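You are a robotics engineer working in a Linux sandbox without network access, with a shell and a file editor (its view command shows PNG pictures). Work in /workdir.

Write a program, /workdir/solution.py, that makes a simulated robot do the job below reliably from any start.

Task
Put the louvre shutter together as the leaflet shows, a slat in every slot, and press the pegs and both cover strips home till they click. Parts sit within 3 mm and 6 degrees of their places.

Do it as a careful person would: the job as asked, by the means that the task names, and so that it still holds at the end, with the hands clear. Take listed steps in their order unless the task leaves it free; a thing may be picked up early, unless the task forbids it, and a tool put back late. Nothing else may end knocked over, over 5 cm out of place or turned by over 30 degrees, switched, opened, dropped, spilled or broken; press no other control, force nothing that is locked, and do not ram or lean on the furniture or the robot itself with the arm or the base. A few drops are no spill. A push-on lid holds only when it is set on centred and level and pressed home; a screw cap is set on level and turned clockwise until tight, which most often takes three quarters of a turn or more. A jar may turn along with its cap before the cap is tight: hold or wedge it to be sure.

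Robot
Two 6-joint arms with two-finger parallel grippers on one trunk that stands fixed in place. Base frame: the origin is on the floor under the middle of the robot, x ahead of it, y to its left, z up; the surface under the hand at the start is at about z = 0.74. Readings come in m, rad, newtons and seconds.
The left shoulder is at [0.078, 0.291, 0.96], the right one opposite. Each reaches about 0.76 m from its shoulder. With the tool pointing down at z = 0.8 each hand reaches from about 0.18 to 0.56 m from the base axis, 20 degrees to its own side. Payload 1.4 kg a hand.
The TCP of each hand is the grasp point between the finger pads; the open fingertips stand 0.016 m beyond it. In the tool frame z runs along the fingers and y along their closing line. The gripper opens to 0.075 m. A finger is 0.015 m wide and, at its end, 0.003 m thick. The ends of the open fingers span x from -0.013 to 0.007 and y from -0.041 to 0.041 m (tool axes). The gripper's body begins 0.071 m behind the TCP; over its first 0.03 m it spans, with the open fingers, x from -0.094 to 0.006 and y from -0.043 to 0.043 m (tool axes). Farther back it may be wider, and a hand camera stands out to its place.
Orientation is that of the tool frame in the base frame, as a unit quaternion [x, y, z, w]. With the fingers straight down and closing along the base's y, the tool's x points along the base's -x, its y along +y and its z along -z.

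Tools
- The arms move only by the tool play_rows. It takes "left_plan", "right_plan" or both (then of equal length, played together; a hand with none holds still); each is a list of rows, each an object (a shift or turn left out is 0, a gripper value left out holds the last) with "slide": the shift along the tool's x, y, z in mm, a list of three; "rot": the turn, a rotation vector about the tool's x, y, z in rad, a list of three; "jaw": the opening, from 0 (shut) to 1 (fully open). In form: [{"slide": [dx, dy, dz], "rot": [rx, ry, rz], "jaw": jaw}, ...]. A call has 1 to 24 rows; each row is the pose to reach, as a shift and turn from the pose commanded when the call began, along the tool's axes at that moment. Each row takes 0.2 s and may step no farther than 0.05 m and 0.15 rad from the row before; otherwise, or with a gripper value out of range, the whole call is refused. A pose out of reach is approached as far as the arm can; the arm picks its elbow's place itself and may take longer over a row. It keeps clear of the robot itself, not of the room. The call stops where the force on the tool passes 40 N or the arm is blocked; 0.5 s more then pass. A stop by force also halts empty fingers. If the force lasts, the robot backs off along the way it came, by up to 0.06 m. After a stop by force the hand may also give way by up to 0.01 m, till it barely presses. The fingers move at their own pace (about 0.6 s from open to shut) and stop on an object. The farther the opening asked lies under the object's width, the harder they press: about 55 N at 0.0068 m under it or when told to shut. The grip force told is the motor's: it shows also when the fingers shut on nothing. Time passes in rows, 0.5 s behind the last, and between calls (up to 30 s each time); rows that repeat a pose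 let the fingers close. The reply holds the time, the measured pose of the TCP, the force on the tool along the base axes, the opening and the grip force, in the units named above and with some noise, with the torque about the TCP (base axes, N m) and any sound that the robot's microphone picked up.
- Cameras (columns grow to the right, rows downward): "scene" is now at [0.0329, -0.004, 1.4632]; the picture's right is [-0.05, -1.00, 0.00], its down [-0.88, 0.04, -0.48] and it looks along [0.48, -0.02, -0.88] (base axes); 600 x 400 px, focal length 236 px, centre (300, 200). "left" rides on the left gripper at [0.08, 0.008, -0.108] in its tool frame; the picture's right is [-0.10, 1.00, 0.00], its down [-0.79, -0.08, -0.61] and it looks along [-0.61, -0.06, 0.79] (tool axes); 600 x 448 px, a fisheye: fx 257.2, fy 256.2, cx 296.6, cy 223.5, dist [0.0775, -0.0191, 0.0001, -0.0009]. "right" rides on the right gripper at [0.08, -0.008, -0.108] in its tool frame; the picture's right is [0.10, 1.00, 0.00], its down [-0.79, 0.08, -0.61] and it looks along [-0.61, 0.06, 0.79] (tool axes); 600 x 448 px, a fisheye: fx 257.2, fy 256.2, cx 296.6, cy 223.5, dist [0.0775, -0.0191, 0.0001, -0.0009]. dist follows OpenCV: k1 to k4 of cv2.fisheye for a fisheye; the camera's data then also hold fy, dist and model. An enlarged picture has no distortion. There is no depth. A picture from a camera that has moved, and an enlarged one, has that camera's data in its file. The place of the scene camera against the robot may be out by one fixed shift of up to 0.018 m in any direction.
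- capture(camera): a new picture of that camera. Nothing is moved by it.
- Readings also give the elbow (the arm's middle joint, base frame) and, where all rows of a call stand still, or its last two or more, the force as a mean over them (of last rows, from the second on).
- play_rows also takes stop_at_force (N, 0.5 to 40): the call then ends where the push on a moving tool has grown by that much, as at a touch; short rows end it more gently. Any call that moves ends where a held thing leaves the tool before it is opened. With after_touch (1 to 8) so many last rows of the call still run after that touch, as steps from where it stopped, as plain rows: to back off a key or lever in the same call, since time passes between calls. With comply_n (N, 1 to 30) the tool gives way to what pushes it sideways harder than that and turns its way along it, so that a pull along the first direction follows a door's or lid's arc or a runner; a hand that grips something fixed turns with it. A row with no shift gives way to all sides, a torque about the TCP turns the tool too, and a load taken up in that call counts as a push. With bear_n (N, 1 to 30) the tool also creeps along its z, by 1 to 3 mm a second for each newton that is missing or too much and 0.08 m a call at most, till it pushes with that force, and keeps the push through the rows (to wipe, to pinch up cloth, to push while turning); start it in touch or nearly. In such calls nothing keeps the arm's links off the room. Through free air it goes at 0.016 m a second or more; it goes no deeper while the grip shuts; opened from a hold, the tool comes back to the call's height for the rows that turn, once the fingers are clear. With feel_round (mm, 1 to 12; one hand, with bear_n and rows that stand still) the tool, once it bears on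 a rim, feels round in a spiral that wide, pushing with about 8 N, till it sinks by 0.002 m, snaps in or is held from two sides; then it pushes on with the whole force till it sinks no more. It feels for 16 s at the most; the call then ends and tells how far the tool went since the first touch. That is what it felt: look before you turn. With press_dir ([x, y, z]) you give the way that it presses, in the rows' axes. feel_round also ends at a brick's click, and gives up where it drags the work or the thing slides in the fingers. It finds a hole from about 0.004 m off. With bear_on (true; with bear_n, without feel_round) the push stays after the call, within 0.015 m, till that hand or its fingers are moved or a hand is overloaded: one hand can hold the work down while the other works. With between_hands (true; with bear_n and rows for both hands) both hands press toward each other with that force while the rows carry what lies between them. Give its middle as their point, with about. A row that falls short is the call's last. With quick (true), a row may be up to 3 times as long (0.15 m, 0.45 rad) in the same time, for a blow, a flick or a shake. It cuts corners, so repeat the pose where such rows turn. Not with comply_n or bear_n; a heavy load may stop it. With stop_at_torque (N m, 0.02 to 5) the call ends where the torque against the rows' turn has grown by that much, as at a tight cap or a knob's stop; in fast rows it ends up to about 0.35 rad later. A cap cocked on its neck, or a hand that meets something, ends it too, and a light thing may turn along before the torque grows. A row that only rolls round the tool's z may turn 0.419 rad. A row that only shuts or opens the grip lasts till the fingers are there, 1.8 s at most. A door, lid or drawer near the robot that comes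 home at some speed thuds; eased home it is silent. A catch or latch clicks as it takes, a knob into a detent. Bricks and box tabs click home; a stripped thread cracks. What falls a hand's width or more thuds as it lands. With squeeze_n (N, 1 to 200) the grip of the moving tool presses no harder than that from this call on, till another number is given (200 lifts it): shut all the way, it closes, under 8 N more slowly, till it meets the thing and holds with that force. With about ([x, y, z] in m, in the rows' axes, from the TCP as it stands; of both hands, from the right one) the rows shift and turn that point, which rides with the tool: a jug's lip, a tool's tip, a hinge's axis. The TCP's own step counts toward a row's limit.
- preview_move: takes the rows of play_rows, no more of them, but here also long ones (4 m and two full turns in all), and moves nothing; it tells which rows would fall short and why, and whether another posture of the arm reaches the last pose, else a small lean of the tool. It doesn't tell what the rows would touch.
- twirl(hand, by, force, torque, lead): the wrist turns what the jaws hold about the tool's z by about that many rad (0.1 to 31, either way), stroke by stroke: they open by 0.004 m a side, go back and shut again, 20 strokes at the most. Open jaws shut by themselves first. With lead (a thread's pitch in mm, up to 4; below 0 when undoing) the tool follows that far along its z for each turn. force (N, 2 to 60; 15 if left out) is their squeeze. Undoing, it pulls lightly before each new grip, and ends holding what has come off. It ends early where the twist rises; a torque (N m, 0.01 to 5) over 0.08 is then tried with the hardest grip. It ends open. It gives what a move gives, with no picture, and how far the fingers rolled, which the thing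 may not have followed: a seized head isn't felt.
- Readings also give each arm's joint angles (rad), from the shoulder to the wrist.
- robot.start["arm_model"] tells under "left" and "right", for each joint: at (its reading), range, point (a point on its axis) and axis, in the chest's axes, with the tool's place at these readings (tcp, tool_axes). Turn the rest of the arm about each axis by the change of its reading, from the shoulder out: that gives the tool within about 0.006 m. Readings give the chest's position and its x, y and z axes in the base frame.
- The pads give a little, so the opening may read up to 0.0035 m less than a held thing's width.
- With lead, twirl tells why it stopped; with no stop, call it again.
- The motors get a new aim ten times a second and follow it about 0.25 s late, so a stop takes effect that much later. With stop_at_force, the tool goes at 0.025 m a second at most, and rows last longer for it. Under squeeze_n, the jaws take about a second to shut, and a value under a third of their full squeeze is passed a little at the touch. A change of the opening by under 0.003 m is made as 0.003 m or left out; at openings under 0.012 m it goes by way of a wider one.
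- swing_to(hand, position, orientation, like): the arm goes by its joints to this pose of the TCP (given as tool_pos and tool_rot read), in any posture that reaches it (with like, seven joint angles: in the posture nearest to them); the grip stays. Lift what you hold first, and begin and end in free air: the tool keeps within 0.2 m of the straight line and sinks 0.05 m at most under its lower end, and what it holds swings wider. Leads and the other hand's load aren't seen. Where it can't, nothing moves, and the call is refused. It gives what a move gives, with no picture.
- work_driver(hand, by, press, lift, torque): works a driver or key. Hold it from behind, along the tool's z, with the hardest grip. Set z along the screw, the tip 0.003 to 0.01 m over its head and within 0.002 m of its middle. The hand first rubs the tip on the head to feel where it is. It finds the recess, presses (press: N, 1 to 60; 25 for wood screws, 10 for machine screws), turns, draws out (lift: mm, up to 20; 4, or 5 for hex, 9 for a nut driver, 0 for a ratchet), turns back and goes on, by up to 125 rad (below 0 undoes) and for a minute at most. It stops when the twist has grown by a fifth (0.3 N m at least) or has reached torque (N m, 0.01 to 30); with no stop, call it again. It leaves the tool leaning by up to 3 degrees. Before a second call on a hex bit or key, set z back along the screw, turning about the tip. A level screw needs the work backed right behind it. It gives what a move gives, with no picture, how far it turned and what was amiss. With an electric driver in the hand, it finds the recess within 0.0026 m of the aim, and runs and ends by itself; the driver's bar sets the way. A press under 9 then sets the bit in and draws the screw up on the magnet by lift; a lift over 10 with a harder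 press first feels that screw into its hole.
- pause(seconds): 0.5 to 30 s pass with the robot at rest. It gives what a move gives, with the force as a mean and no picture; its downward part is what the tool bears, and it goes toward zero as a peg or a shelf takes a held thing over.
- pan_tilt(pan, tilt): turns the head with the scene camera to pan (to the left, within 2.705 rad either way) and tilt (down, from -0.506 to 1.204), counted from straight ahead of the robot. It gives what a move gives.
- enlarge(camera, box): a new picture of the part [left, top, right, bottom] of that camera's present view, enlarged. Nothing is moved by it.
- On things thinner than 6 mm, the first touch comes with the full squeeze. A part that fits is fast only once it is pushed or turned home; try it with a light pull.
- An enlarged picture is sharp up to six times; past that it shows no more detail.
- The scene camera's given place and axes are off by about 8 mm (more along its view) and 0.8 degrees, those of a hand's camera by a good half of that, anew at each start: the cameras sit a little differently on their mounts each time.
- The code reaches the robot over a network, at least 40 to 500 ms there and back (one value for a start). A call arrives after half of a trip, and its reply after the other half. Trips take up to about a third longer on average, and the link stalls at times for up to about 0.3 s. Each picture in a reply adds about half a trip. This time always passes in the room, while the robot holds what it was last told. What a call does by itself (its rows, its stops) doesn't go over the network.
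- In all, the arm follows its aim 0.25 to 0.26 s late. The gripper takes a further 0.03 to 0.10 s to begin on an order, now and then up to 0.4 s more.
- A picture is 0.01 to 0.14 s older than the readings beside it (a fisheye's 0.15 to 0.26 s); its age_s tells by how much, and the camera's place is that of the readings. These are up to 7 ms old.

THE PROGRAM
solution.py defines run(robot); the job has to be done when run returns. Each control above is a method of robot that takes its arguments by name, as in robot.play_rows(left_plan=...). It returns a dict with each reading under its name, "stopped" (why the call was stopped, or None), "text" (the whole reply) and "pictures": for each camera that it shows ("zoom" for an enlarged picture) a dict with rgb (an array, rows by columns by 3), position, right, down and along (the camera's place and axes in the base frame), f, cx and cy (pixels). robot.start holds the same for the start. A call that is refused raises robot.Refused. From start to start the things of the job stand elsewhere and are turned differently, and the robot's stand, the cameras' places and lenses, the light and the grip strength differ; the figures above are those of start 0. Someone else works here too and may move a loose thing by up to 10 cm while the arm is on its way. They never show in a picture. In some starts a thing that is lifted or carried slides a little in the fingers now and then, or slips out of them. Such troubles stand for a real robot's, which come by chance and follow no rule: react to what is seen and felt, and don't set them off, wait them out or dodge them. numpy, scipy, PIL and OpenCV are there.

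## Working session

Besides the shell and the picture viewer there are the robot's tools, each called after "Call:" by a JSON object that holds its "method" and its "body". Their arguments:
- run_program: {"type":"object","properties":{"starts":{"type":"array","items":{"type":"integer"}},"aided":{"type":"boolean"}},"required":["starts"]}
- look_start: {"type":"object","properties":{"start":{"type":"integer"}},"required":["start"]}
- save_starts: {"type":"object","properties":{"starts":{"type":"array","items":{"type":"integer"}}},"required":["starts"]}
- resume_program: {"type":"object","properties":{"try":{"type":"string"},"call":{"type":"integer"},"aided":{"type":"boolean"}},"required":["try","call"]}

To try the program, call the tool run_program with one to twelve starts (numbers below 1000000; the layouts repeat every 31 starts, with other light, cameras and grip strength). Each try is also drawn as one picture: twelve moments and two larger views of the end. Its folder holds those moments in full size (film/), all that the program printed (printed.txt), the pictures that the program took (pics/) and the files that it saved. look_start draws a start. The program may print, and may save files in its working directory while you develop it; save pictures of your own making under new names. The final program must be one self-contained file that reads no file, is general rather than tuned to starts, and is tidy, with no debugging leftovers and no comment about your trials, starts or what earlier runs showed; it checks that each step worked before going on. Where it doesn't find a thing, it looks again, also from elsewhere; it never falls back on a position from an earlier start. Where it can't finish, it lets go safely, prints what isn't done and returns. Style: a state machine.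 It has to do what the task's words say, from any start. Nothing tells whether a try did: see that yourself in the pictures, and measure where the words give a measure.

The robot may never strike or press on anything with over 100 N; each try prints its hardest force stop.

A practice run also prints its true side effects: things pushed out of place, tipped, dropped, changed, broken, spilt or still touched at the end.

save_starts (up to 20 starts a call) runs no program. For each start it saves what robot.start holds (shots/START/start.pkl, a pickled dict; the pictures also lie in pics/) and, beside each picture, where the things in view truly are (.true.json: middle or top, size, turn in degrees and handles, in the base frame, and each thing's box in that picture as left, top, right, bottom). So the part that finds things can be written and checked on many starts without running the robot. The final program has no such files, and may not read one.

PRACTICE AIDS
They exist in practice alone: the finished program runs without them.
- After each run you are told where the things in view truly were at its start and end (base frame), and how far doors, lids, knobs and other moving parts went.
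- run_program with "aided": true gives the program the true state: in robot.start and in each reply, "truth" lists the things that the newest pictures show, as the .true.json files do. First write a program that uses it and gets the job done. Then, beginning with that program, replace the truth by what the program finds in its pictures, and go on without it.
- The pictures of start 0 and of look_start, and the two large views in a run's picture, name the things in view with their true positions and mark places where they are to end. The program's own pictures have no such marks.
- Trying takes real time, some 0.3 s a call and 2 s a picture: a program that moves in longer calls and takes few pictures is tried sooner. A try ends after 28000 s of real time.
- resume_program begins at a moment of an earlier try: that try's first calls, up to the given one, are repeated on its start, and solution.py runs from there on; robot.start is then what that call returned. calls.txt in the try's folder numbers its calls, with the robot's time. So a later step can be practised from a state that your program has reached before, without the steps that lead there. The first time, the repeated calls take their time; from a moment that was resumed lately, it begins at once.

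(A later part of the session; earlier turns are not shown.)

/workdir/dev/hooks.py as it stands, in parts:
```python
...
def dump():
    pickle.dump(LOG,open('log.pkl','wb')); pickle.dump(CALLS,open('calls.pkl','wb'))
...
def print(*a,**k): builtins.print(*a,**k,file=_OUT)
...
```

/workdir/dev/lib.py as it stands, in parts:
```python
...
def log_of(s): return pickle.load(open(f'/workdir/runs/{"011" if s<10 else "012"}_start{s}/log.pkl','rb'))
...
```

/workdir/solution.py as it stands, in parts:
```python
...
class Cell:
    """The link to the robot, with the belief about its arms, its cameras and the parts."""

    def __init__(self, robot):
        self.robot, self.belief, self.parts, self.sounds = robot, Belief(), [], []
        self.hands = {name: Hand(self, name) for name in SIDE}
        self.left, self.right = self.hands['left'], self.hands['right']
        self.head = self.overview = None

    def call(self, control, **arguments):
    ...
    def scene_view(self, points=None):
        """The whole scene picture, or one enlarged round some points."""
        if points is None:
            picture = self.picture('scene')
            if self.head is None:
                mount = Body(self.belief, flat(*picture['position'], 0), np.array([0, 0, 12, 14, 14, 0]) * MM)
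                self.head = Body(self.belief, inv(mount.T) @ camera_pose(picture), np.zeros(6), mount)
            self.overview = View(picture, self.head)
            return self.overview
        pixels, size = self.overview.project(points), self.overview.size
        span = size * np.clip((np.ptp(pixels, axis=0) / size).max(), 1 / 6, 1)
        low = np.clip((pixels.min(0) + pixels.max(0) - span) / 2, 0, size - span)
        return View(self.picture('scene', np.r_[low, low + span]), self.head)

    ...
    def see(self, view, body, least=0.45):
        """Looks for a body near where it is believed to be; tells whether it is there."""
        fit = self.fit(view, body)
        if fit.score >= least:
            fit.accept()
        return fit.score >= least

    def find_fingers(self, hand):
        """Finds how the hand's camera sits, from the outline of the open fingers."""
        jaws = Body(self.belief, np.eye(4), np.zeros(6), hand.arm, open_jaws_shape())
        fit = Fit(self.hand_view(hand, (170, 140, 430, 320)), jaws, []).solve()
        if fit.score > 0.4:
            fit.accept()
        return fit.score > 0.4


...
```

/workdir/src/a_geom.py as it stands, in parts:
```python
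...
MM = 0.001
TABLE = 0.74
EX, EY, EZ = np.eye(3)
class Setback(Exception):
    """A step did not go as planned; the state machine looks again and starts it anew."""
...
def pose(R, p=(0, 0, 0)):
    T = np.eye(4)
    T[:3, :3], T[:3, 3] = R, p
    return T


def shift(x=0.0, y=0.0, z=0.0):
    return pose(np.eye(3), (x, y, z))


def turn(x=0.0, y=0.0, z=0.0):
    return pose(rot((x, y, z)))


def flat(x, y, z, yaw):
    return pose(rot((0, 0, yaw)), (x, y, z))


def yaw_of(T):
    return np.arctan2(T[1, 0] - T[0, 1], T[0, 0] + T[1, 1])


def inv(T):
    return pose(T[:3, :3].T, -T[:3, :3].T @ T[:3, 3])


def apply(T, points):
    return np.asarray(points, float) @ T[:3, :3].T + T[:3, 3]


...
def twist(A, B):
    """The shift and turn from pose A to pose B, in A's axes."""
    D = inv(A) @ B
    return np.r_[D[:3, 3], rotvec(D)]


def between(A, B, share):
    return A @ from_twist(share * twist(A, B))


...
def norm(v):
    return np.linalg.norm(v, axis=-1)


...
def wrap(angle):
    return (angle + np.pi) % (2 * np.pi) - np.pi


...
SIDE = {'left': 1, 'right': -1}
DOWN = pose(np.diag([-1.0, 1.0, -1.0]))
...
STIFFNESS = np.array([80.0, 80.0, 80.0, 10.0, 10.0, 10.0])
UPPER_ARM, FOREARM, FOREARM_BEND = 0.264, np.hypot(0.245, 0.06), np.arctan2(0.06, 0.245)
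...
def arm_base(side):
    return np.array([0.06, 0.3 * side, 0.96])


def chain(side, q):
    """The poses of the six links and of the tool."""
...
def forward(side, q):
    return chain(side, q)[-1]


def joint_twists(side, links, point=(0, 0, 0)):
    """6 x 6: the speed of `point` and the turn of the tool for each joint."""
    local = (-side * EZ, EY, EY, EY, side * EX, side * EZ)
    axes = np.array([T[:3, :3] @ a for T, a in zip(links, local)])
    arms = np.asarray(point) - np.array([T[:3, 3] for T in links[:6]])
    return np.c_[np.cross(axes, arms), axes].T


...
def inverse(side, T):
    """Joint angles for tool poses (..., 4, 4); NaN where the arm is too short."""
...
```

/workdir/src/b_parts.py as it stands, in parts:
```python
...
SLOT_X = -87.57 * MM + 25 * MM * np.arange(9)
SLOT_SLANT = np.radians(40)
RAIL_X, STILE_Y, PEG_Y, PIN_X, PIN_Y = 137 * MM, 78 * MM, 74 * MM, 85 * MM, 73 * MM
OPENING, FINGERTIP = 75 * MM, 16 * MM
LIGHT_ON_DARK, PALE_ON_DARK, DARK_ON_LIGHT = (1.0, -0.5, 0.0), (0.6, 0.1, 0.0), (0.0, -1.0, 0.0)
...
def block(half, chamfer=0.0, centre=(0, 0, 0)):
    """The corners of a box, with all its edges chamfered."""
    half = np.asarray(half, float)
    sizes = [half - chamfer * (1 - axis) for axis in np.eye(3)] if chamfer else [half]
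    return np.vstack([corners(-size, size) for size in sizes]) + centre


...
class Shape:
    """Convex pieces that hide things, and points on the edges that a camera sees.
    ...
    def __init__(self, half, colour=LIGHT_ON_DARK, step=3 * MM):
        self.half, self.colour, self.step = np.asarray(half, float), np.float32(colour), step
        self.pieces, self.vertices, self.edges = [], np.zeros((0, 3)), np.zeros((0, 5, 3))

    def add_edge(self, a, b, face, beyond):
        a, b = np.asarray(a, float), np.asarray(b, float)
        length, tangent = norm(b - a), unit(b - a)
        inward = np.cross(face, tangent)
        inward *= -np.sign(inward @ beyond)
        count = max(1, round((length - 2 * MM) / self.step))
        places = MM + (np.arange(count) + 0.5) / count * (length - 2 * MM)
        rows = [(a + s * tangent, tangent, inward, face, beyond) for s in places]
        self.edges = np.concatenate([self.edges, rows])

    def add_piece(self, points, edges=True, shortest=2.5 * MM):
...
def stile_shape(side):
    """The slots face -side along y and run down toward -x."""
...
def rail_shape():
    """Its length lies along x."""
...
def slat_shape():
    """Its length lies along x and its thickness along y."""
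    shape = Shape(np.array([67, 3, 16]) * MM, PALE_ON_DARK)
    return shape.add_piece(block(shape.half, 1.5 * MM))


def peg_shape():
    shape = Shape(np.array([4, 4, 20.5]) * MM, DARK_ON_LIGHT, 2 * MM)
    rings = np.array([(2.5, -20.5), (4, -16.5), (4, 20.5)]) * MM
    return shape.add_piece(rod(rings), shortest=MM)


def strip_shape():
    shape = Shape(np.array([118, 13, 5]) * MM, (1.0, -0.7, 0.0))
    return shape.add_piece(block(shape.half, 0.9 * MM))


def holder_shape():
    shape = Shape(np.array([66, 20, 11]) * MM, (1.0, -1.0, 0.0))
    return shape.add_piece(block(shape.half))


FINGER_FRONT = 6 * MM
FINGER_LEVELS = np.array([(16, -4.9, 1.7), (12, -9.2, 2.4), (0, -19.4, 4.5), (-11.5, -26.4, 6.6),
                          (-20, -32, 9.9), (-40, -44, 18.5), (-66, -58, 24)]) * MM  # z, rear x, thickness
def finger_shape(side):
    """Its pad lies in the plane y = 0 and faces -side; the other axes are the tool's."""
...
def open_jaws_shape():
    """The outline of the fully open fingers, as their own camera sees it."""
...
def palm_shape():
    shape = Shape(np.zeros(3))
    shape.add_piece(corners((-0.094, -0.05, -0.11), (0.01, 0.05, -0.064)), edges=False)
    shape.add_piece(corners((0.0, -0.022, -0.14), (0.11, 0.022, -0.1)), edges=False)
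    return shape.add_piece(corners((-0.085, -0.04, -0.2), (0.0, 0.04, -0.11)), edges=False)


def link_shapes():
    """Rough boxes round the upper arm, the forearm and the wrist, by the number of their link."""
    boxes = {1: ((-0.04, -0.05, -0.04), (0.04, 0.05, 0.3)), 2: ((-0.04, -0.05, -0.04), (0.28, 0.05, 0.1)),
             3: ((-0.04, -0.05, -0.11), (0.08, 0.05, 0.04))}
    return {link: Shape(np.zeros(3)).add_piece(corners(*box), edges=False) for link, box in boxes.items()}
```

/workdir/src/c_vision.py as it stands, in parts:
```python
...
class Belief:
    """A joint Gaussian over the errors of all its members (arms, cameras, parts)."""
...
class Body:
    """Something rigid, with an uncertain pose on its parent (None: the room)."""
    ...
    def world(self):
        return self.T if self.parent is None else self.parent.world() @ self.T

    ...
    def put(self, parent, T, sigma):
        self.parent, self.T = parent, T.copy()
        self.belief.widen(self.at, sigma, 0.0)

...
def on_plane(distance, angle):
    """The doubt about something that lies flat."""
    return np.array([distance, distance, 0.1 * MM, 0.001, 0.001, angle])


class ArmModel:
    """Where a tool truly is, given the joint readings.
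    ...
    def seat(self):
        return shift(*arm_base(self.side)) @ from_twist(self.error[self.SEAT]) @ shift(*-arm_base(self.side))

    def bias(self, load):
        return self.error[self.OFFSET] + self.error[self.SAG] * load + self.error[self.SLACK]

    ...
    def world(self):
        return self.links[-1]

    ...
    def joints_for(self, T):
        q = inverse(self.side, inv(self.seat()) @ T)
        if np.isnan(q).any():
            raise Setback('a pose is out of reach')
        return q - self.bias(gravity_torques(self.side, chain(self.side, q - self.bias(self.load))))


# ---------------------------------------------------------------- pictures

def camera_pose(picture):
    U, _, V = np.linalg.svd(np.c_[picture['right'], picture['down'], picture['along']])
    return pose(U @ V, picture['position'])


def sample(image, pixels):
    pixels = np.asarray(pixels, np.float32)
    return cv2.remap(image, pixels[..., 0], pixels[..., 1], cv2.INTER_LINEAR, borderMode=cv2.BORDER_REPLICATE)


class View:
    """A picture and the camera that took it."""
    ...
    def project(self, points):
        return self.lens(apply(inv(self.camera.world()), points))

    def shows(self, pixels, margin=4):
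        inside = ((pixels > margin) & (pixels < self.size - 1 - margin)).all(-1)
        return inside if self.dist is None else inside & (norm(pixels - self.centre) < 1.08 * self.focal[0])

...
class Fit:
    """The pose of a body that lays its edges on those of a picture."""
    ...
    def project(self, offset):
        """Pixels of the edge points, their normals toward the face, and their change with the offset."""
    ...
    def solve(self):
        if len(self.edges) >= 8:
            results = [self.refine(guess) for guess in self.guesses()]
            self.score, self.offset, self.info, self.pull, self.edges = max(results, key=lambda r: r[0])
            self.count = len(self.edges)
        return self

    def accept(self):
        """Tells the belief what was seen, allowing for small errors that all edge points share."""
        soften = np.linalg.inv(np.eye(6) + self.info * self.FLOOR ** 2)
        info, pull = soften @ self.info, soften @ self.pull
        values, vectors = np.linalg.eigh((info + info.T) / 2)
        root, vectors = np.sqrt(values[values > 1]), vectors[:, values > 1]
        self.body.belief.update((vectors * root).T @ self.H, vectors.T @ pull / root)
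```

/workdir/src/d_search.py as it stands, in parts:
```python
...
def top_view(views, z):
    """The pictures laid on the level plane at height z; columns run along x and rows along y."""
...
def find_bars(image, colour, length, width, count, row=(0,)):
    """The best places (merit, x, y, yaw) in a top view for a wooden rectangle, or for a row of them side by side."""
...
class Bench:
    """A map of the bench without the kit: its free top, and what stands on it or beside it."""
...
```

```bash
cd /workdir; cp -r src /tmp/src_ctx2; python3 - <<'E'
s=open('src/b_parts.py').read()
s=s.replace('''        count = max(1, round((length - 2 * MM) / self.step))
        places = MM + (np.arange(count) + 0.5) / count * (length - 2 * MM)''','''        count, margin = max(3, round(length / self.step)), min(MM, length / 8)
        places = margin + (np.arange(count) + 0.5) / count * (length - 2 * margin)''')
s=s.replace('''        self.pieces, self.vertices, self.edges = [], np.zeros((0, 3)), np.zeros((0, 5, 3))
''','''        self.pieces, self.vertices, self.edges = [], np.zeros((0, 3)), np.zeros((0, 5, 3))

    def rim(self):
        """Points round the middle of the shape's box."""
        along = np.linspace(-self.half[0], self.half[0], 2 + int(self.half[0] / (14 * MM)))
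        return np.array([(x, y, 0) for x in along for y in (-self.half[1], self.half[1])])
''')
s=s.replace('''def holder_shape():
    shape = Shape(np.array([66, 20, 11]) * MM, (1.0, -1.0, 0.0))
    return shape.add_piece(block(shape.half))
''','''def stand_shape(half, solid=False):
    shape = Shape(np.array(half) * MM, (1.0, -1.0, 0.0))
    return shape.add_piece(block(shape.half)) if solid else shape
''')
s+='''

def hand_spheres():
    """Spheres round a hand, with a margin: centre, radius, and the side of the finger that carries it."""
    fingers = [(x, s * thick, z, 1.5 * MM, s) for z, rear, thick in FINGER_LEVELS[[0, 2, 4, 5]]
               for x in np.linspace(rear, FINGER_FRONT, 3) for s in (-1, 1)]
    palm = [(x, y, -0.088, 0.027, 0) for x in (-0.077, -0.011) for y in (-0.028, 0.028)]
    rest = [(0.085, 0, -0.118, 0.028, 0), (0.04, 0, -0.125, 0.02, 0),
            (-0.044, 0, -0.115, 0.05, 0), (-0.044, 0, -0.175, 0.055, 0)]
    return np.array(fingers + palm + rest)


def box_distance(points, T, half):
    d = np.abs((points - T[:3, 3]) @ T[:3, :3]) - half
    return norm(np.maximum(d, 0)) + np.minimum(d.max(-1), 0)


# ---------------------------------------------------------------- ways to hold the parts

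HALF_TURN = turn(z=np.pi)
SPHERES = hand_spheres()


class Grasps:
    """Tool poses on a part: as the fingers close (`taken`) and once the pads have squared it up (`held`).

    `turns` are the part's symmetries.
    """

    def __init__(self, shape, rows, turns):
        body = SPHERES[SPHERES[:, 4] == 0]
        rows = [row for row in rows
                if (box_distance(apply(row[0], body[:, :3]), np.eye(4), shape.half) > body[:, 3]).all()]
        self.taken, self.held, self.opening, self.roll, self.cost = map(np.array, zip(*rows))
        self.turns = np.array(turns)


def tip_grasp(x, z, pitch, roll=0.0):
    """The tool pose whose lowest fingertip corner lies at (x, z) on a part."""
    corner = 0.5 * MM + 3 * MM * np.clip(-2 * pitch, -1, 1)
    return (shift(x, 0, z + 4 * MM * abs(np.sin(pitch))) @ turn(x=roll) @ DOWN @ turn(y=pitch)
            @ shift(-corner, 0, -FINGERTIP))


def bar_grasps(shape, places, symmetric):
    rows = []
    for x, pitch, roll, flip in itertools.product(np.array(places) * MM, (0, -0.25, 0.25, -0.5, -0.7),
                                                  (0, -0.2, 0.2, -0.38, 0.38), (0,) if symmetric else (0, np.pi)):
        lean = turn(z=flip) @ shift(z=(8 + 19 * abs(roll)) * MM) @ DOWN @ turn(y=pitch)
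        rows.append((shift(x) @ turn(x=roll) @ lean, shift(x) @ lean, (48 + 20 * abs(roll)) * MM, roll,
                     70 * x * x + 1.5 * pitch * pitch + 4 * abs(roll)))
    return Grasps(shape, rows, [np.eye(4), HALF_TURN][:1 + symmetric])


def slat_grasps(shape):
    rows = [(tip_grasp(0, 5 * MM, pitch, roll), tip_grasp(0, 5 * MM, pitch), 20 * MM, roll,
             2 * abs(pitch) + 3 * abs(roll))
            for pitch in (0, -0.2, 0.2, -0.4) for roll in np.linspace(-0.7, 0.7, 15)]
    return Grasps(shape, rows, [np.eye(4), HALF_TURN])


def peg_grasps(shape):
    tools = {pitch: tip_grasp(0, 12.5 * MM, pitch) for pitch in (0, -0.2, -0.35, -0.5)}
    rows = [(T, T, 20 * MM, 0, pitch * pitch) for pitch, T in tools.items()]
    return Grasps(shape, rows, [turn(z=yaw) for yaw in np.arange(18) * np.pi / 9])


def strip_grasps(shape):
    rows = [(tip_grasp(x, -2.5 * MM, pitch),) * 2 + (38 * MM, 0, 15 * abs(x) + 2 * pitch * pitch)
            for x in (0, -0.02, 0.02) for pitch in (0, -0.2, 0.2, -0.35, -0.5)]
    return Grasps(shape, rows, [np.eye(4), HALF_TURN])
'''
open('src/b_parts.py','w').write(s)
E
cat > src/e_hand.py <<'E'


# ---------------------------------------------------------------- the hands

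def tool_down(yaw, position, pitch=0.0):
    """Fingers down, the camera toward the robot at yaw 0; a pitch above 0 lifts the camera."""
    return flat(*position, yaw) @ DOWN @ turn(y=pitch)


def moved(T, vector):
    return shift(*vector) @ T


class Hand:
    """An arm with its gripper and camera; it takes true poses and works against its joints' friction."""
    FINGERS, PALM, LINKS = {s: finger_shape(s) for s in (-1, 1)}, palm_shape(), link_shapes()
    FRICTION = np.array([2.0, 4.0, 1.5, 1.5, 2.5, 2.5]) * MM
    MOST_YIELD = 0.185

    def __init__(self, cell, name):
        self.cell, self.name, self.side = cell, name, SIDE[name]
        start = cell.robot.start
        self.aim = self.joints_of(start)
        self.arm = ArmModel(cell.belief, self.side, self.aim.copy())
        self.mount = inv(forward(self.side, self.aim)) @ camera_pose(start['pictures'][name])
        self.camera = Body(cell.belief, self.mount, np.array([5, 5, 5, 8, 8, 8]) * MM, self.arm)
        self.lag, self.held, self.calibrated = np.zeros(6), None, False
        self.rest = inverse(self.side, tool_down(0, (0.19, 0.3 * self.side, 1.0), -0.15))
        self.rest[0] = 0.0 if name == 'left' else -1.0
        self.read(start)

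    def joints_of(self, reply):
        """The joint readings, refined by the finer reading of the tool's place."""
        q = np.delete(reply[self.name + '_joint angles'], 2)
        links = chain(self.side, q)
        J = joint_twists(self.side, links, links[-1][:3, 3])[:3]
        return q + J.T @ np.linalg.solve(J @ J.T + 0.01 * np.eye(3), reply[self.name + '_tool_pos'] - links[-1][:3, 3])

    def read(self, reply):
        self.arm.read(self.joints_of(reply))
        self.width, self.force = reply[self.name + '_grip_width'], np.array(reply[self.name + '_force'])

    def tool(self):
        return self.arm.world()

    def solids(self):
        """Shapes and poses of everything on this arm that can hide something."""
        T = self.tool()
        return ([(shape, T @ shift(y=s * self.width / 2)) for s, shape in self.FINGERS.items()]
                + [(self.PALM, T)] + [(shape, self.arm.links[i]) for i, shape in self.LINKS.items()])

    def spheres(self, T, q, opening):
        """Centres (N, spheres, 3) and radii of spheres round the hand and the arm, for N poses."""
        local = SPHERES[:, :3] + np.multiply.outer(np.broadcast_to(opening, len(T)), np.outer(SPHERES[:, 4], EY) / 2)
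        hand = local @ T[:, :3, :3].transpose(0, 2, 1) + T[:, None, :3, 3]
        q = q + self.arm.bias(self.arm.load)
        out = np.stack([np.cos(q[:, 0]), -self.side * np.sin(q[:, 0]), 0 * q[:, 0]], -1)
        upper, fore = (out * np.sin(a)[:, None] + EZ * np.cos(a)[:, None]
                       for a in (q[:, 1], q[:, 1] + q[:, 2] - FOREARM_BEND))
        elbow = arm_base(self.side) + 0.02 * out + UPPER_ARM * upper
        arm = np.stack([elbow - 0.09 * upper] + [elbow + FOREARM * fore * k / 3 for k in range(4)], 1)
        return np.concatenate([hand, apply(self.arm.seat(), arm)], 1), np.r_[SPHERES[:, 3], [0.062] * 5]

    def play(self, aims, jaw=None, step=35 * MM, hold=1, **options):
        """Runs the motors' aim through joint angles; tells whether it got through unstopped."""
        path = []
        for a, b in zip([self.aim] + list(aims), aims):
            for count in itertools.count(1):
                part = [a + (b - a) * i / count for i in range(count + 1)]
                poses = [forward(self.side, q) for q in part]
                moves = np.array([twist(A, B) for A, B in zip(poses, poses[1:])])
                if norm(moves[:, :3]).max() <= step and norm(moves[:, 3:]).max() <= min(0.14, 5 * step):
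                    break
            path += part[1:]
        path += path[-1:] * hold
        for first in range(0, len(path), 24):
            part, origin = path[first:first + 24], forward(self.side, self.aim)
            moves = [twist(origin, forward(self.side, q)) for q in part]
            rows = [{'slide': (d[:3] / MM).tolist(), 'rot': d[3:].tolist()} for d in moves]
            if jaw is not None:
                rows[0]['jaw'] = float(np.clip(jaw / OPENING, 0, 1))
            reply = self.cell.call('play_rows', **{self.name + '_plan': rows}, **options)
            self.aim = part[-1]
            if reply['stopped']:
                self.aim = self.arm.q.copy()
                return False
        return True

    def aim_for(self, goal, last):
        return goal + self.lag + self.FRICTION * np.tanh((goal - last) / 0.0015)

    def go(self, goals, free=True, **how):
        """Goes through joint readings; in free air it learns how far the joints stay behind."""
        if not self.play([self.aim_for(goal, last) for goal, last in zip(goals, [self.arm.q] + goals)], **how):
            raise Setback(f'the {self.name} hand was stopped on its way')
        if free:
            self.lag = np.clip(self.lag + 0.5 * (goals[-1] - self.arm.q), -0.05, 0.05)

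    def line(self, T, pace=10 * MM, **how):
        """Goes straight to a pose."""
        d = twist(self.tool(), T)
        count = int(np.ceil(max(norm(d[:3]) / pace, norm(d[3:]) / min(0.12, 10 * pace), 1)))
        self.go([self.arm.joints_for(between(self.tool(), T, (i + 1) / count)) for i in range(count)], **how)

    def settle(self, T, within):
        """Corrects in free air till the tool is that near to a pose, or three times."""
        for _ in range(3):
            d = twist(self.tool(), T)
            if max(norm(d[:3]), 0.06 * norm(d[3:])) > within:
                self.line(T, 4 * MM)

    def push(self, T, force, pace=8 * MM):
        """Aims so far beyond a pose that the soft joints push with that force when held there."""
        give = force @ joint_twists(self.side, self.arm.links, self.tool()[:3, 3])[:3] / STIFFNESS
        give *= self.MOST_YIELD / max(np.abs(give).max(), self.MOST_YIELD)
        return self.play([self.arm.joints_for(T) + self.lag + give], step=pace)

    def grip(self, opening, squeeze=200):
        return self.play([self.aim], jaw=opening, hold=2, squeeze_n=squeeze)
E
cat > src/f_cell.py <<'E'


# ---------------------------------------------------------------- the robot and what it sees

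class Part(Body):
    """A part of the kit or a stand; `seat` is its place in the shutter once it has been put there."""

    def __init__(self, belief, name, shape, grasps=None):
        super().__init__(belief, np.eye(4), np.zeros(6), None, shape, name)
        self.grasps, self.found, self.seat, self.origin = grasps, False, None, None

    def place(self, parent, T, sigma):
        """Sets its pose in the room, and lets it ride on a parent from now on."""
        self.put(parent, T if parent is None else inv(parent.world()) @ T, sigma)


class Seat:
    """A place in the shutter: a pose on a host stile, the way in, and how far the part goes along it."""

    def __init__(self, name, host, local, way, depth):
        self.name, self.host, self.local, self.way, self.depth = name, host, local, np.array(way), depth * MM
        self.part, self.done = None, False


class Kit:
    """The parts, the stands that they come in, and the seats in the order of the leaflet."""

    def __init__(self, belief):
        def parts(count, name, shape, grasps, *details):
            grasps = grasps(shape, *details)
            return [Part(belief, name, shape, grasps) for _ in range(count)]

        places = (0, -30, 30, -60, 60, -90, 90, -120, 120)
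        self.stiles = [parts(1, 'stile', stile_shape(side), bar_grasps, places, False)[0] for side in (1, -1)]
        self.rails = parts(2, 'rail', rail_shape(), bar_grasps, (0, -20, 20, -40, 40), True)
        self.pegs = parts(4, 'peg', peg_shape(), peg_grasps)
        self.slats = parts(9, 'slat', slat_shape(), slat_grasps)
        self.strips = parts(2, 'strip', strip_shape(), strip_grasps)
        self.holder = Part(belief, 'peg holder', stand_shape((66, 20, 11), solid=True))
        self.rack = Part(belief, 'slat rack', stand_shape((52, 160, 12)))
        self.trestle = Part(belief, 'strip rack', stand_shape((56, 46, 8)))
        self.bars = self.stiles + self.rails
        self.parts = self.bars + self.pegs + self.slats + self.strips + [self.holder, self.rack, self.trestle]
        first, second = self.stiles
        across, slant = turn(z=np.pi / 2), turn(y=SLOT_SLANT)
        self.seats = [Seat('stile', first, np.eye(4), -EZ, 0)]
        self.seats += [Seat('rail', first, shift(x, -STILE_Y) @ across, EY, 26) for x in (RAIL_X, -RAIL_X)]
        self.seats += [Seat('stile', first, shift(y=-2 * STILE_Y), EY, 26)]
        self.seats += [Seat('peg', stile, shift(x, side * (PEG_Y - STILE_Y), 4.5 * MM), -EZ, 32)
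                       for x in (RAIL_X, -RAIL_X) for stile, side in ((first, 1), (second, -1))]
        self.seats += [Seat('slat', first, shift(x, -STILE_Y, 16 * MM) @ slant @ shift(z=-19.33 * MM) @ across,
                            -slant[:3, 2], 38) for x in SLOT_X]
        self.seats += [Seat('strip', stile, shift(0, side * (PIN_Y - STILE_Y), 21 * MM), -EZ, 10)
                       for stile, side in ((first, 1), (second, -1))]
        self.frame_seats = self.seats[:4]

    def planned(self, seat):
        """A seat's pose on the first stile, in a true frame."""
        return seat.local if seat.host is self.stiles[0] else self.seats[3].local @ seat.local

    def suiting(self, seat):
        if seat.name == 'stile':
            return [self.stiles[seat is not self.seats[0]]]
        return [part for part in self.parts if part.name == seat.name]

    def layout(self, *without):
        return {part: part.world() for part in self.parts if part.found and part not in without}


class Cell:
    """The link to the robot, with the belief about its arms, its cameras and the parts."""

    def __init__(self, robot):
        self.robot, self.belief, self.clicks = robot, Belief(), 0
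        self.left, self.right = self.hands = [Hand(self, name) for name in SIDE]
        self.kit = Kit(self.belief)
        self.head = self.overview = None

    def other(self, hand):
        return self.left if hand is self.right else self.right

    def call(self, control, **arguments):
        reply = getattr(self.robot, control)(**arguments)
        self.clicks += reply['text'].count('click')
        for hand in self.hands:
            hand.read(reply)
        return reply

    def picture(self, camera, box=None):
        if box is None:
            return self.robot.capture(camera=camera)['pictures'][camera]
        return self.robot.enlarge(camera=camera, box=[int(v) for v in box])['pictures']['zoom']

    def hand_view(self, hand, box=None):
        picture = self.picture(hand.name, box)
        q = inverse(hand.side, camera_pose(picture) @ inv(hand.mount))
        if np.abs(q - hand.arm.q).max() < 0.02:
            hand.arm.read(q)
        return View(picture, hand.camera)

    def scene_view(self, points=None):
        """The whole scene picture, or one enlarged round some points."""
        if points is None:
            picture = self.picture('scene')
            if self.head is None:
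                mount = Body(self.belief, flat(*picture['position'], 0), np.array([0, 0, 12, 14, 14, 0]) * MM)
                self.head = Body(self.belief, inv(mount.T) @ camera_pose(picture), np.zeros(6), mount)
            self.overview = View(picture, self.head)
            return self.overview
        pixels, size = self.overview.project(points), self.overview.size
        span = size * np.clip((np.ptp(pixels, axis=0) / size).max(), 1 / 6, 1)
        low = np.clip((pixels.min(0) + pixels.max(0) - span) / 2, 0, size - span)
        return View(self.picture('scene', np.r_[low, low + span]), self.head)

    def fit(self, view, body):
        others = [(part.shape, T, -0.3 * MM, body.name != 'slat' and part.shape.colour @ body.shape.colour > 0)
                  for part, T in self.kit.layout(body).items()]
        for hand in self.hands:
            own = view.camera is hand.camera
            others += [(shape, T, 0.7 * MM if own else 6 * MM, False) for shape, T in hand.solids()]
        return Fit(view, body, others).solve()

    def see(self, view, body, least=0.55):
        """Looks for a body near where it is believed to be; tells whether it is there."""
        fit = self.fit(view, body)
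        if fit.score >= least:
            fit.accept()
        return fit.score >= least

    def find_fingers(self, hand):
        """Finds how the hand's camera sits, from the outline of the open fingers."""
        jaws = Body(self.belief, np.eye(4), np.zeros(6), hand.arm, open_jaws_shape())
        fit = Fit(self.hand_view(hand, (170, 140, 430, 320)), jaws, []).solve()
        if fit.score > 0.4:
            fit.accept()
        return fit.score > 0.4
E
cat > src/g_survey.py <<'E'


# ---------------------------------------------------------------- the survey with the scene camera

SLAT_PITCH, PEG_PITCH, STRIP_PITCH = 33 * MM, 32 * MM, 57 * MM
BAR_Z = TABLE + 16 * MM
ROUGH = on_plane(4 * MM, 0.03)


class Survey:
    """Confirms the parts that are known and searches the bench for the others."""

    def __init__(self, cell):
        self.cell, self.kit = cell, cell.kit
        overview = cell.scene_view()
        self.tiles = [cell.scene_view([(x, y, BAR_Z) for x in (0.2, 0.86) for y in span])
                      for span in ((-0.1, 0.52), (-0.64, -0.02))]
        self.views = self.tiles + [overview]
        self.confirm()
        self.find_stiles()
        self.find_rails()
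        self.find_slats()
        self.find_pegs()
        self.find_strips()
        self.bench = Bench(self.views, [apply(T, block(part.shape.half)) for part, T in self.kit.layout().items()])

    def view_of(self, part):
        points = apply(part.world(), block(part.shape.half))
        return max(self.tiles, key=lambda view: view.shows(view.project(points)).mean())

    def fit(self, part):
        return self.cell.fit(self.view_of(part), part)

    def confirm(self):
        for part in self.kit.parts:
            if part.found and part.shape.pieces:
                part.found = self.cell.see(self.view_of(part), part, 0.5)

    def free_bars(self, z, colour, length, width, count, **more):
        """Poses of likely rectangles in the top view that are not part of a bar that is known."""
        known = [(T, part.shape.half) for part, T in self.kit.layout().items() if part in self.kit.bars]
        return [flat(x, y, z, yaw) for _, x, y, yaw in find_bars(top_view(self.views, z), colour, length, width,
                                                                count, **more)
                if all(box_distance(np.array([x, y, BAR_Z]), T, half) > 0 for T, half in known)]

    def best_of(self, part, poses, least):
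        """Puts a part at the pose that fits the picture best."""
        fits = []
        for T in poses:
            part.place(None, T, ROUGH)
            fits.append((self.fit(part).score, T))
        score, T = max(fits, key=lambda fit: fit[0], default=(0, part.world()))
        part.place(None, T, ROUGH)
        part.found = score > least and self.cell.see(self.view_of(part), part, least)
        return part.found

    def end_notch(self, view, T, side):
        """How much more the top is marked at the last slot's notch than at the other end."""
        patch = np.array([(x, -side * y, 16) for x in np.linspace(-3, 3, 5) for y in (12, 14, 16)]) * MM
        marks = []
        for x in (SLOT_X[-1], -SLOT_X[-1]):
            notch, face = (sample(view.rgb[..., 1], view.project(apply(T, patch + (x, side * y, 0)))[None])
                           for y in (0, 20 * MM))
            marks.append(np.abs(notch / np.median(face) - 1).mean())
        return marks[0] - marks[1]

    def find_stiles(self):
        """The two stiles are mirror images; they differ in the end at which the last slot comes out."""
        missing = [stile for stile in self.kit.stiles if not stile.found]
        for T in self.free_bars(BAR_Z + 16 * MM, LIGHT_ON_DARK, 0.31, 0.036, 5) if missing else ():
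            probe, side = missing[0], 1 if missing[0] is self.kit.stiles[0] else -1
            if self.best_of(probe, [T @ shift(z=-16 * MM) @ flip for flip in (np.eye(4), HALF_TURN)], 0.55):
                view = self.cell.scene_view(apply(probe.world(), block(probe.shape.half * 1.1)))
                self.cell.see(view, probe)
                if self.end_notch(view, probe.world(), side) < 0:
                    probe.found = False
                    if len(missing) == 1 or not self.best_of(missing[1], [probe.world() @ HALF_TURN], 0.55):
                        continue
                missing = [stile for stile in missing if not stile.found]
            if not missing:
                break

    def find_rails(self):
        missing = [rail for rail in self.kit.rails if not rail.found]
        poses = self.free_bars(BAR_Z + 16 * MM, LIGHT_ON_DARK, 0.12, 0.036, 14) if missing else []
        for rail in missing:
            if self.best_of(rail, [T @ shift(z=-16 * MM) for T in poses], 0.6):
                poses = [T for T in poses if norm((T - rail.world())[:2, 3]) > 30 * MM]

    def fill_stand(self, stand, parts, places, poses, sigma, least):
        """Finds a stand among likely poses by the parts in it."""
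        def score(T):
            stand.place(None, T, on_plane(2.5 * MM, 0.015))
            for part, place in zip(parts, places):
                part.put(stand, place, sigma)
                part.found = True
            return np.mean([self.fit(part).score for part in parts])

        best = max(poses, key=score, default=None)
        stand.found = best is not None and score(best) > least
        if stand.found and stand.shape.pieces:
            self.cell.see(self.view_of(stand), stand)
        for part in parts:
            part.found = stand.found and self.cell.see(self.view_of(part), part, least - 0.1)

    def find_slats(self):
        slats, rack = self.kit.slats, self.kit.rack
        if not rack.found:
            offsets = SLAT_PITCH * np.arange(-4, 5)
            poses = self.free_bars(TABLE + 44 * MM, (0, 1, 0), 0.134, 0.006, 3, row=offsets)
            self.fill_stand(rack, slats, [shift(0, y, 16 * MM) for y in offsets],
                            [T @ shift(z=-32 * MM) for T in poses], np.array([1.5, 0.5, 0.2, 20, 2, 8]) * MM, 0.45)

    def find_pegs(self):
        pegs, holder = self.kit.pegs, self.kit.holder
        if not holder.found:
            poses = self.free_bars(TABLE + 22 * MM, holder.shape.colour, 0.132, 0.04, 12)
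            self.fill_stand(holder, pegs, [shift(PEG_PITCH * (k - 1.5), 0, 14.5 * MM) for k in range(4)],
                            [T @ shift(z=-11 * MM) for T in poses], np.array([0.2, 0.2, 0.3, 10, 10, 0]) * MM, 0.4)

    def find_strips(self):
        strips, trestle = self.kit.strips, self.kit.trestle
        if not trestle.found:
            offsets = STRIP_PITCH * np.array([-0.5, 0.5])
            poses = self.free_bars(TABLE + 26 * MM, LIGHT_ON_DARK, 0.236, 0.026, 3, row=offsets)
            self.fill_stand(trestle, strips, [shift(0, y, 13 * MM) for y in offsets],
                            [T @ shift(z=-18 * MM) for T in poses], np.array([1.5, 1.5, 1, 2, 2, 10]) * MM, 0.5)
E
cat > dev/lib.py.new <<'E'
E
rm dev/lib.py.new; cat > dev/t11.py <<'E'
exec(open('/workdir/dev/lib.py').read())
class R: pass
def fake(s):
    L=log_of(s); r=R(); r.start=pickle.load(open(f'/workdir/shots/{s}/start.pkl','rb')); c=Cell(r); n=[0]
    for h in c.hands: h.read(L[0]['r'])
    def pic(cam,box=None):
        n[0]+=1
        if n[0]<=3: return L[n[0]-1]['pic']
        return L[1 if (box[0]+box[2])/2<(L[1]['box'][2]+L[2]['box'][0])/2 else 2]['pic']
    c.picture=pic; return L,c
if __name__=='__main__':
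  for s in map(int,sys.argv[1:]):
    t=time.time(); L,c=fake(s); sv=Survey(c); k=c.kit
    tr=[t for l in L[:3] for t in l['truth']]; T=np.array([t['centre'] for t in tr]); o=[]
    for p in k.parts:
        if not p.found: o.append('-'+p.name); continue
        if p in k.bars or p is k.slats[4] or p is k.pegs[1]:
            j=norm(T-p.world()[:3,3]).argmin(); o.append(f"{p.name[:2]}{norm(T[j]-p.world()[:3,3])*1e3:.0f}"+(f"/{np.degrees(wrap(yaw_of(p.world())-np.radians(tr[j]['yaw']))):.0f}" if p.name=='stile' else ''))
    print(s,*o,np.round(k.trestle.T[:2,3],2),f'{time.time()-t:.0f}s',flush=True)
    c.picture=None; c.robot=None; c.overview=None
    m=types.ModuleType('<run_path>'); pickle.dump((c,sv.bench),open(f'/tmp/surv{s}.pkl','wb'))
E
(python3 dev/t11.py $(seq 0 9) & python3 dev/t11.py $(seq 10 19); wait) 2>&1 | sort -n
```

```text
0 st13/0 -stile ra13 ra15 -peg -peg -peg sl16 [0.38 0.37] 56s
1 st23/-0 st23/0 ra24 ra23 -peg pe24 sl23 [0.58 0.37] 59s
2 st9/0 st10/0 ra9 ra10 -peg -peg -peg -peg sl9 [0.49 0.4 ] 55s
3 st20/-1 st23/-1 ra21 ra21 -peg -peg -peg sl18 [0.45 0.42] 50s
4 st24/-1 st28/-1 ra36 ra37 pe35 sl18 [0.5  0.42] 54s
5 st14/-0 st13/1 ra13 ra13 -peg -peg -peg -peg sl15 [0.47 0.41] 58s
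6 st4/-0 st5/-1 ra3 ra4 -peg -peg -peg -peg sl3 [0.4  0.38] 61s
7 st6/0 st8/0 ra6 ra6 -peg -peg -peg -peg sl4 [0.52 0.31] 58s
8 st11/-0 -stile ra13 ra12 -peg -peg -peg sl10 [0.48 0.37] 65s
9 st10/-0 st12/-0 ra13 ra11 -peg -peg -peg sl9 [0.55 0.39] 56s
10 st13/0 st12/0 ra12 ra13 pe12 sl13 [0.56 0.4 ] 51s
11 st10/-0 st9/0 ra9 ra10 -peg -peg -peg -peg sl10 [0.57 0.36] 54s
12 st12/-0 st10/0 ra10 ra11 -peg -peg -peg -peg sl13 [0.52 0.39] 56s
13 st20/-0 st17/-1 ra20 ra19 -peg -peg -peg sl19 [0.54 0.32] 54s
14 st21/0 st22/-0 ra20 ra20 pe22 sl18 [0.56 0.32] 54s
15 st17/-2 st10/-1 ra15 ra13 pe30 sl20 [0.51 0.36] 54s
16 st6/-0 st6/-0 ra5 ra5 -peg -peg -peg -peg sl7 [0.53 0.31] 61s
17 st10/1 -stile ra11 ra11 -peg -peg -peg sl9 [0.33 0.35] 62s
18 st4/1 st6/0 ra5 ra4 pe5 sl4 [0.49 0.43] 59s
19 st22/1 st16/1 ra22 ra18 -peg -peg -peg -peg sl14 [0.42 0.35] 58s
```

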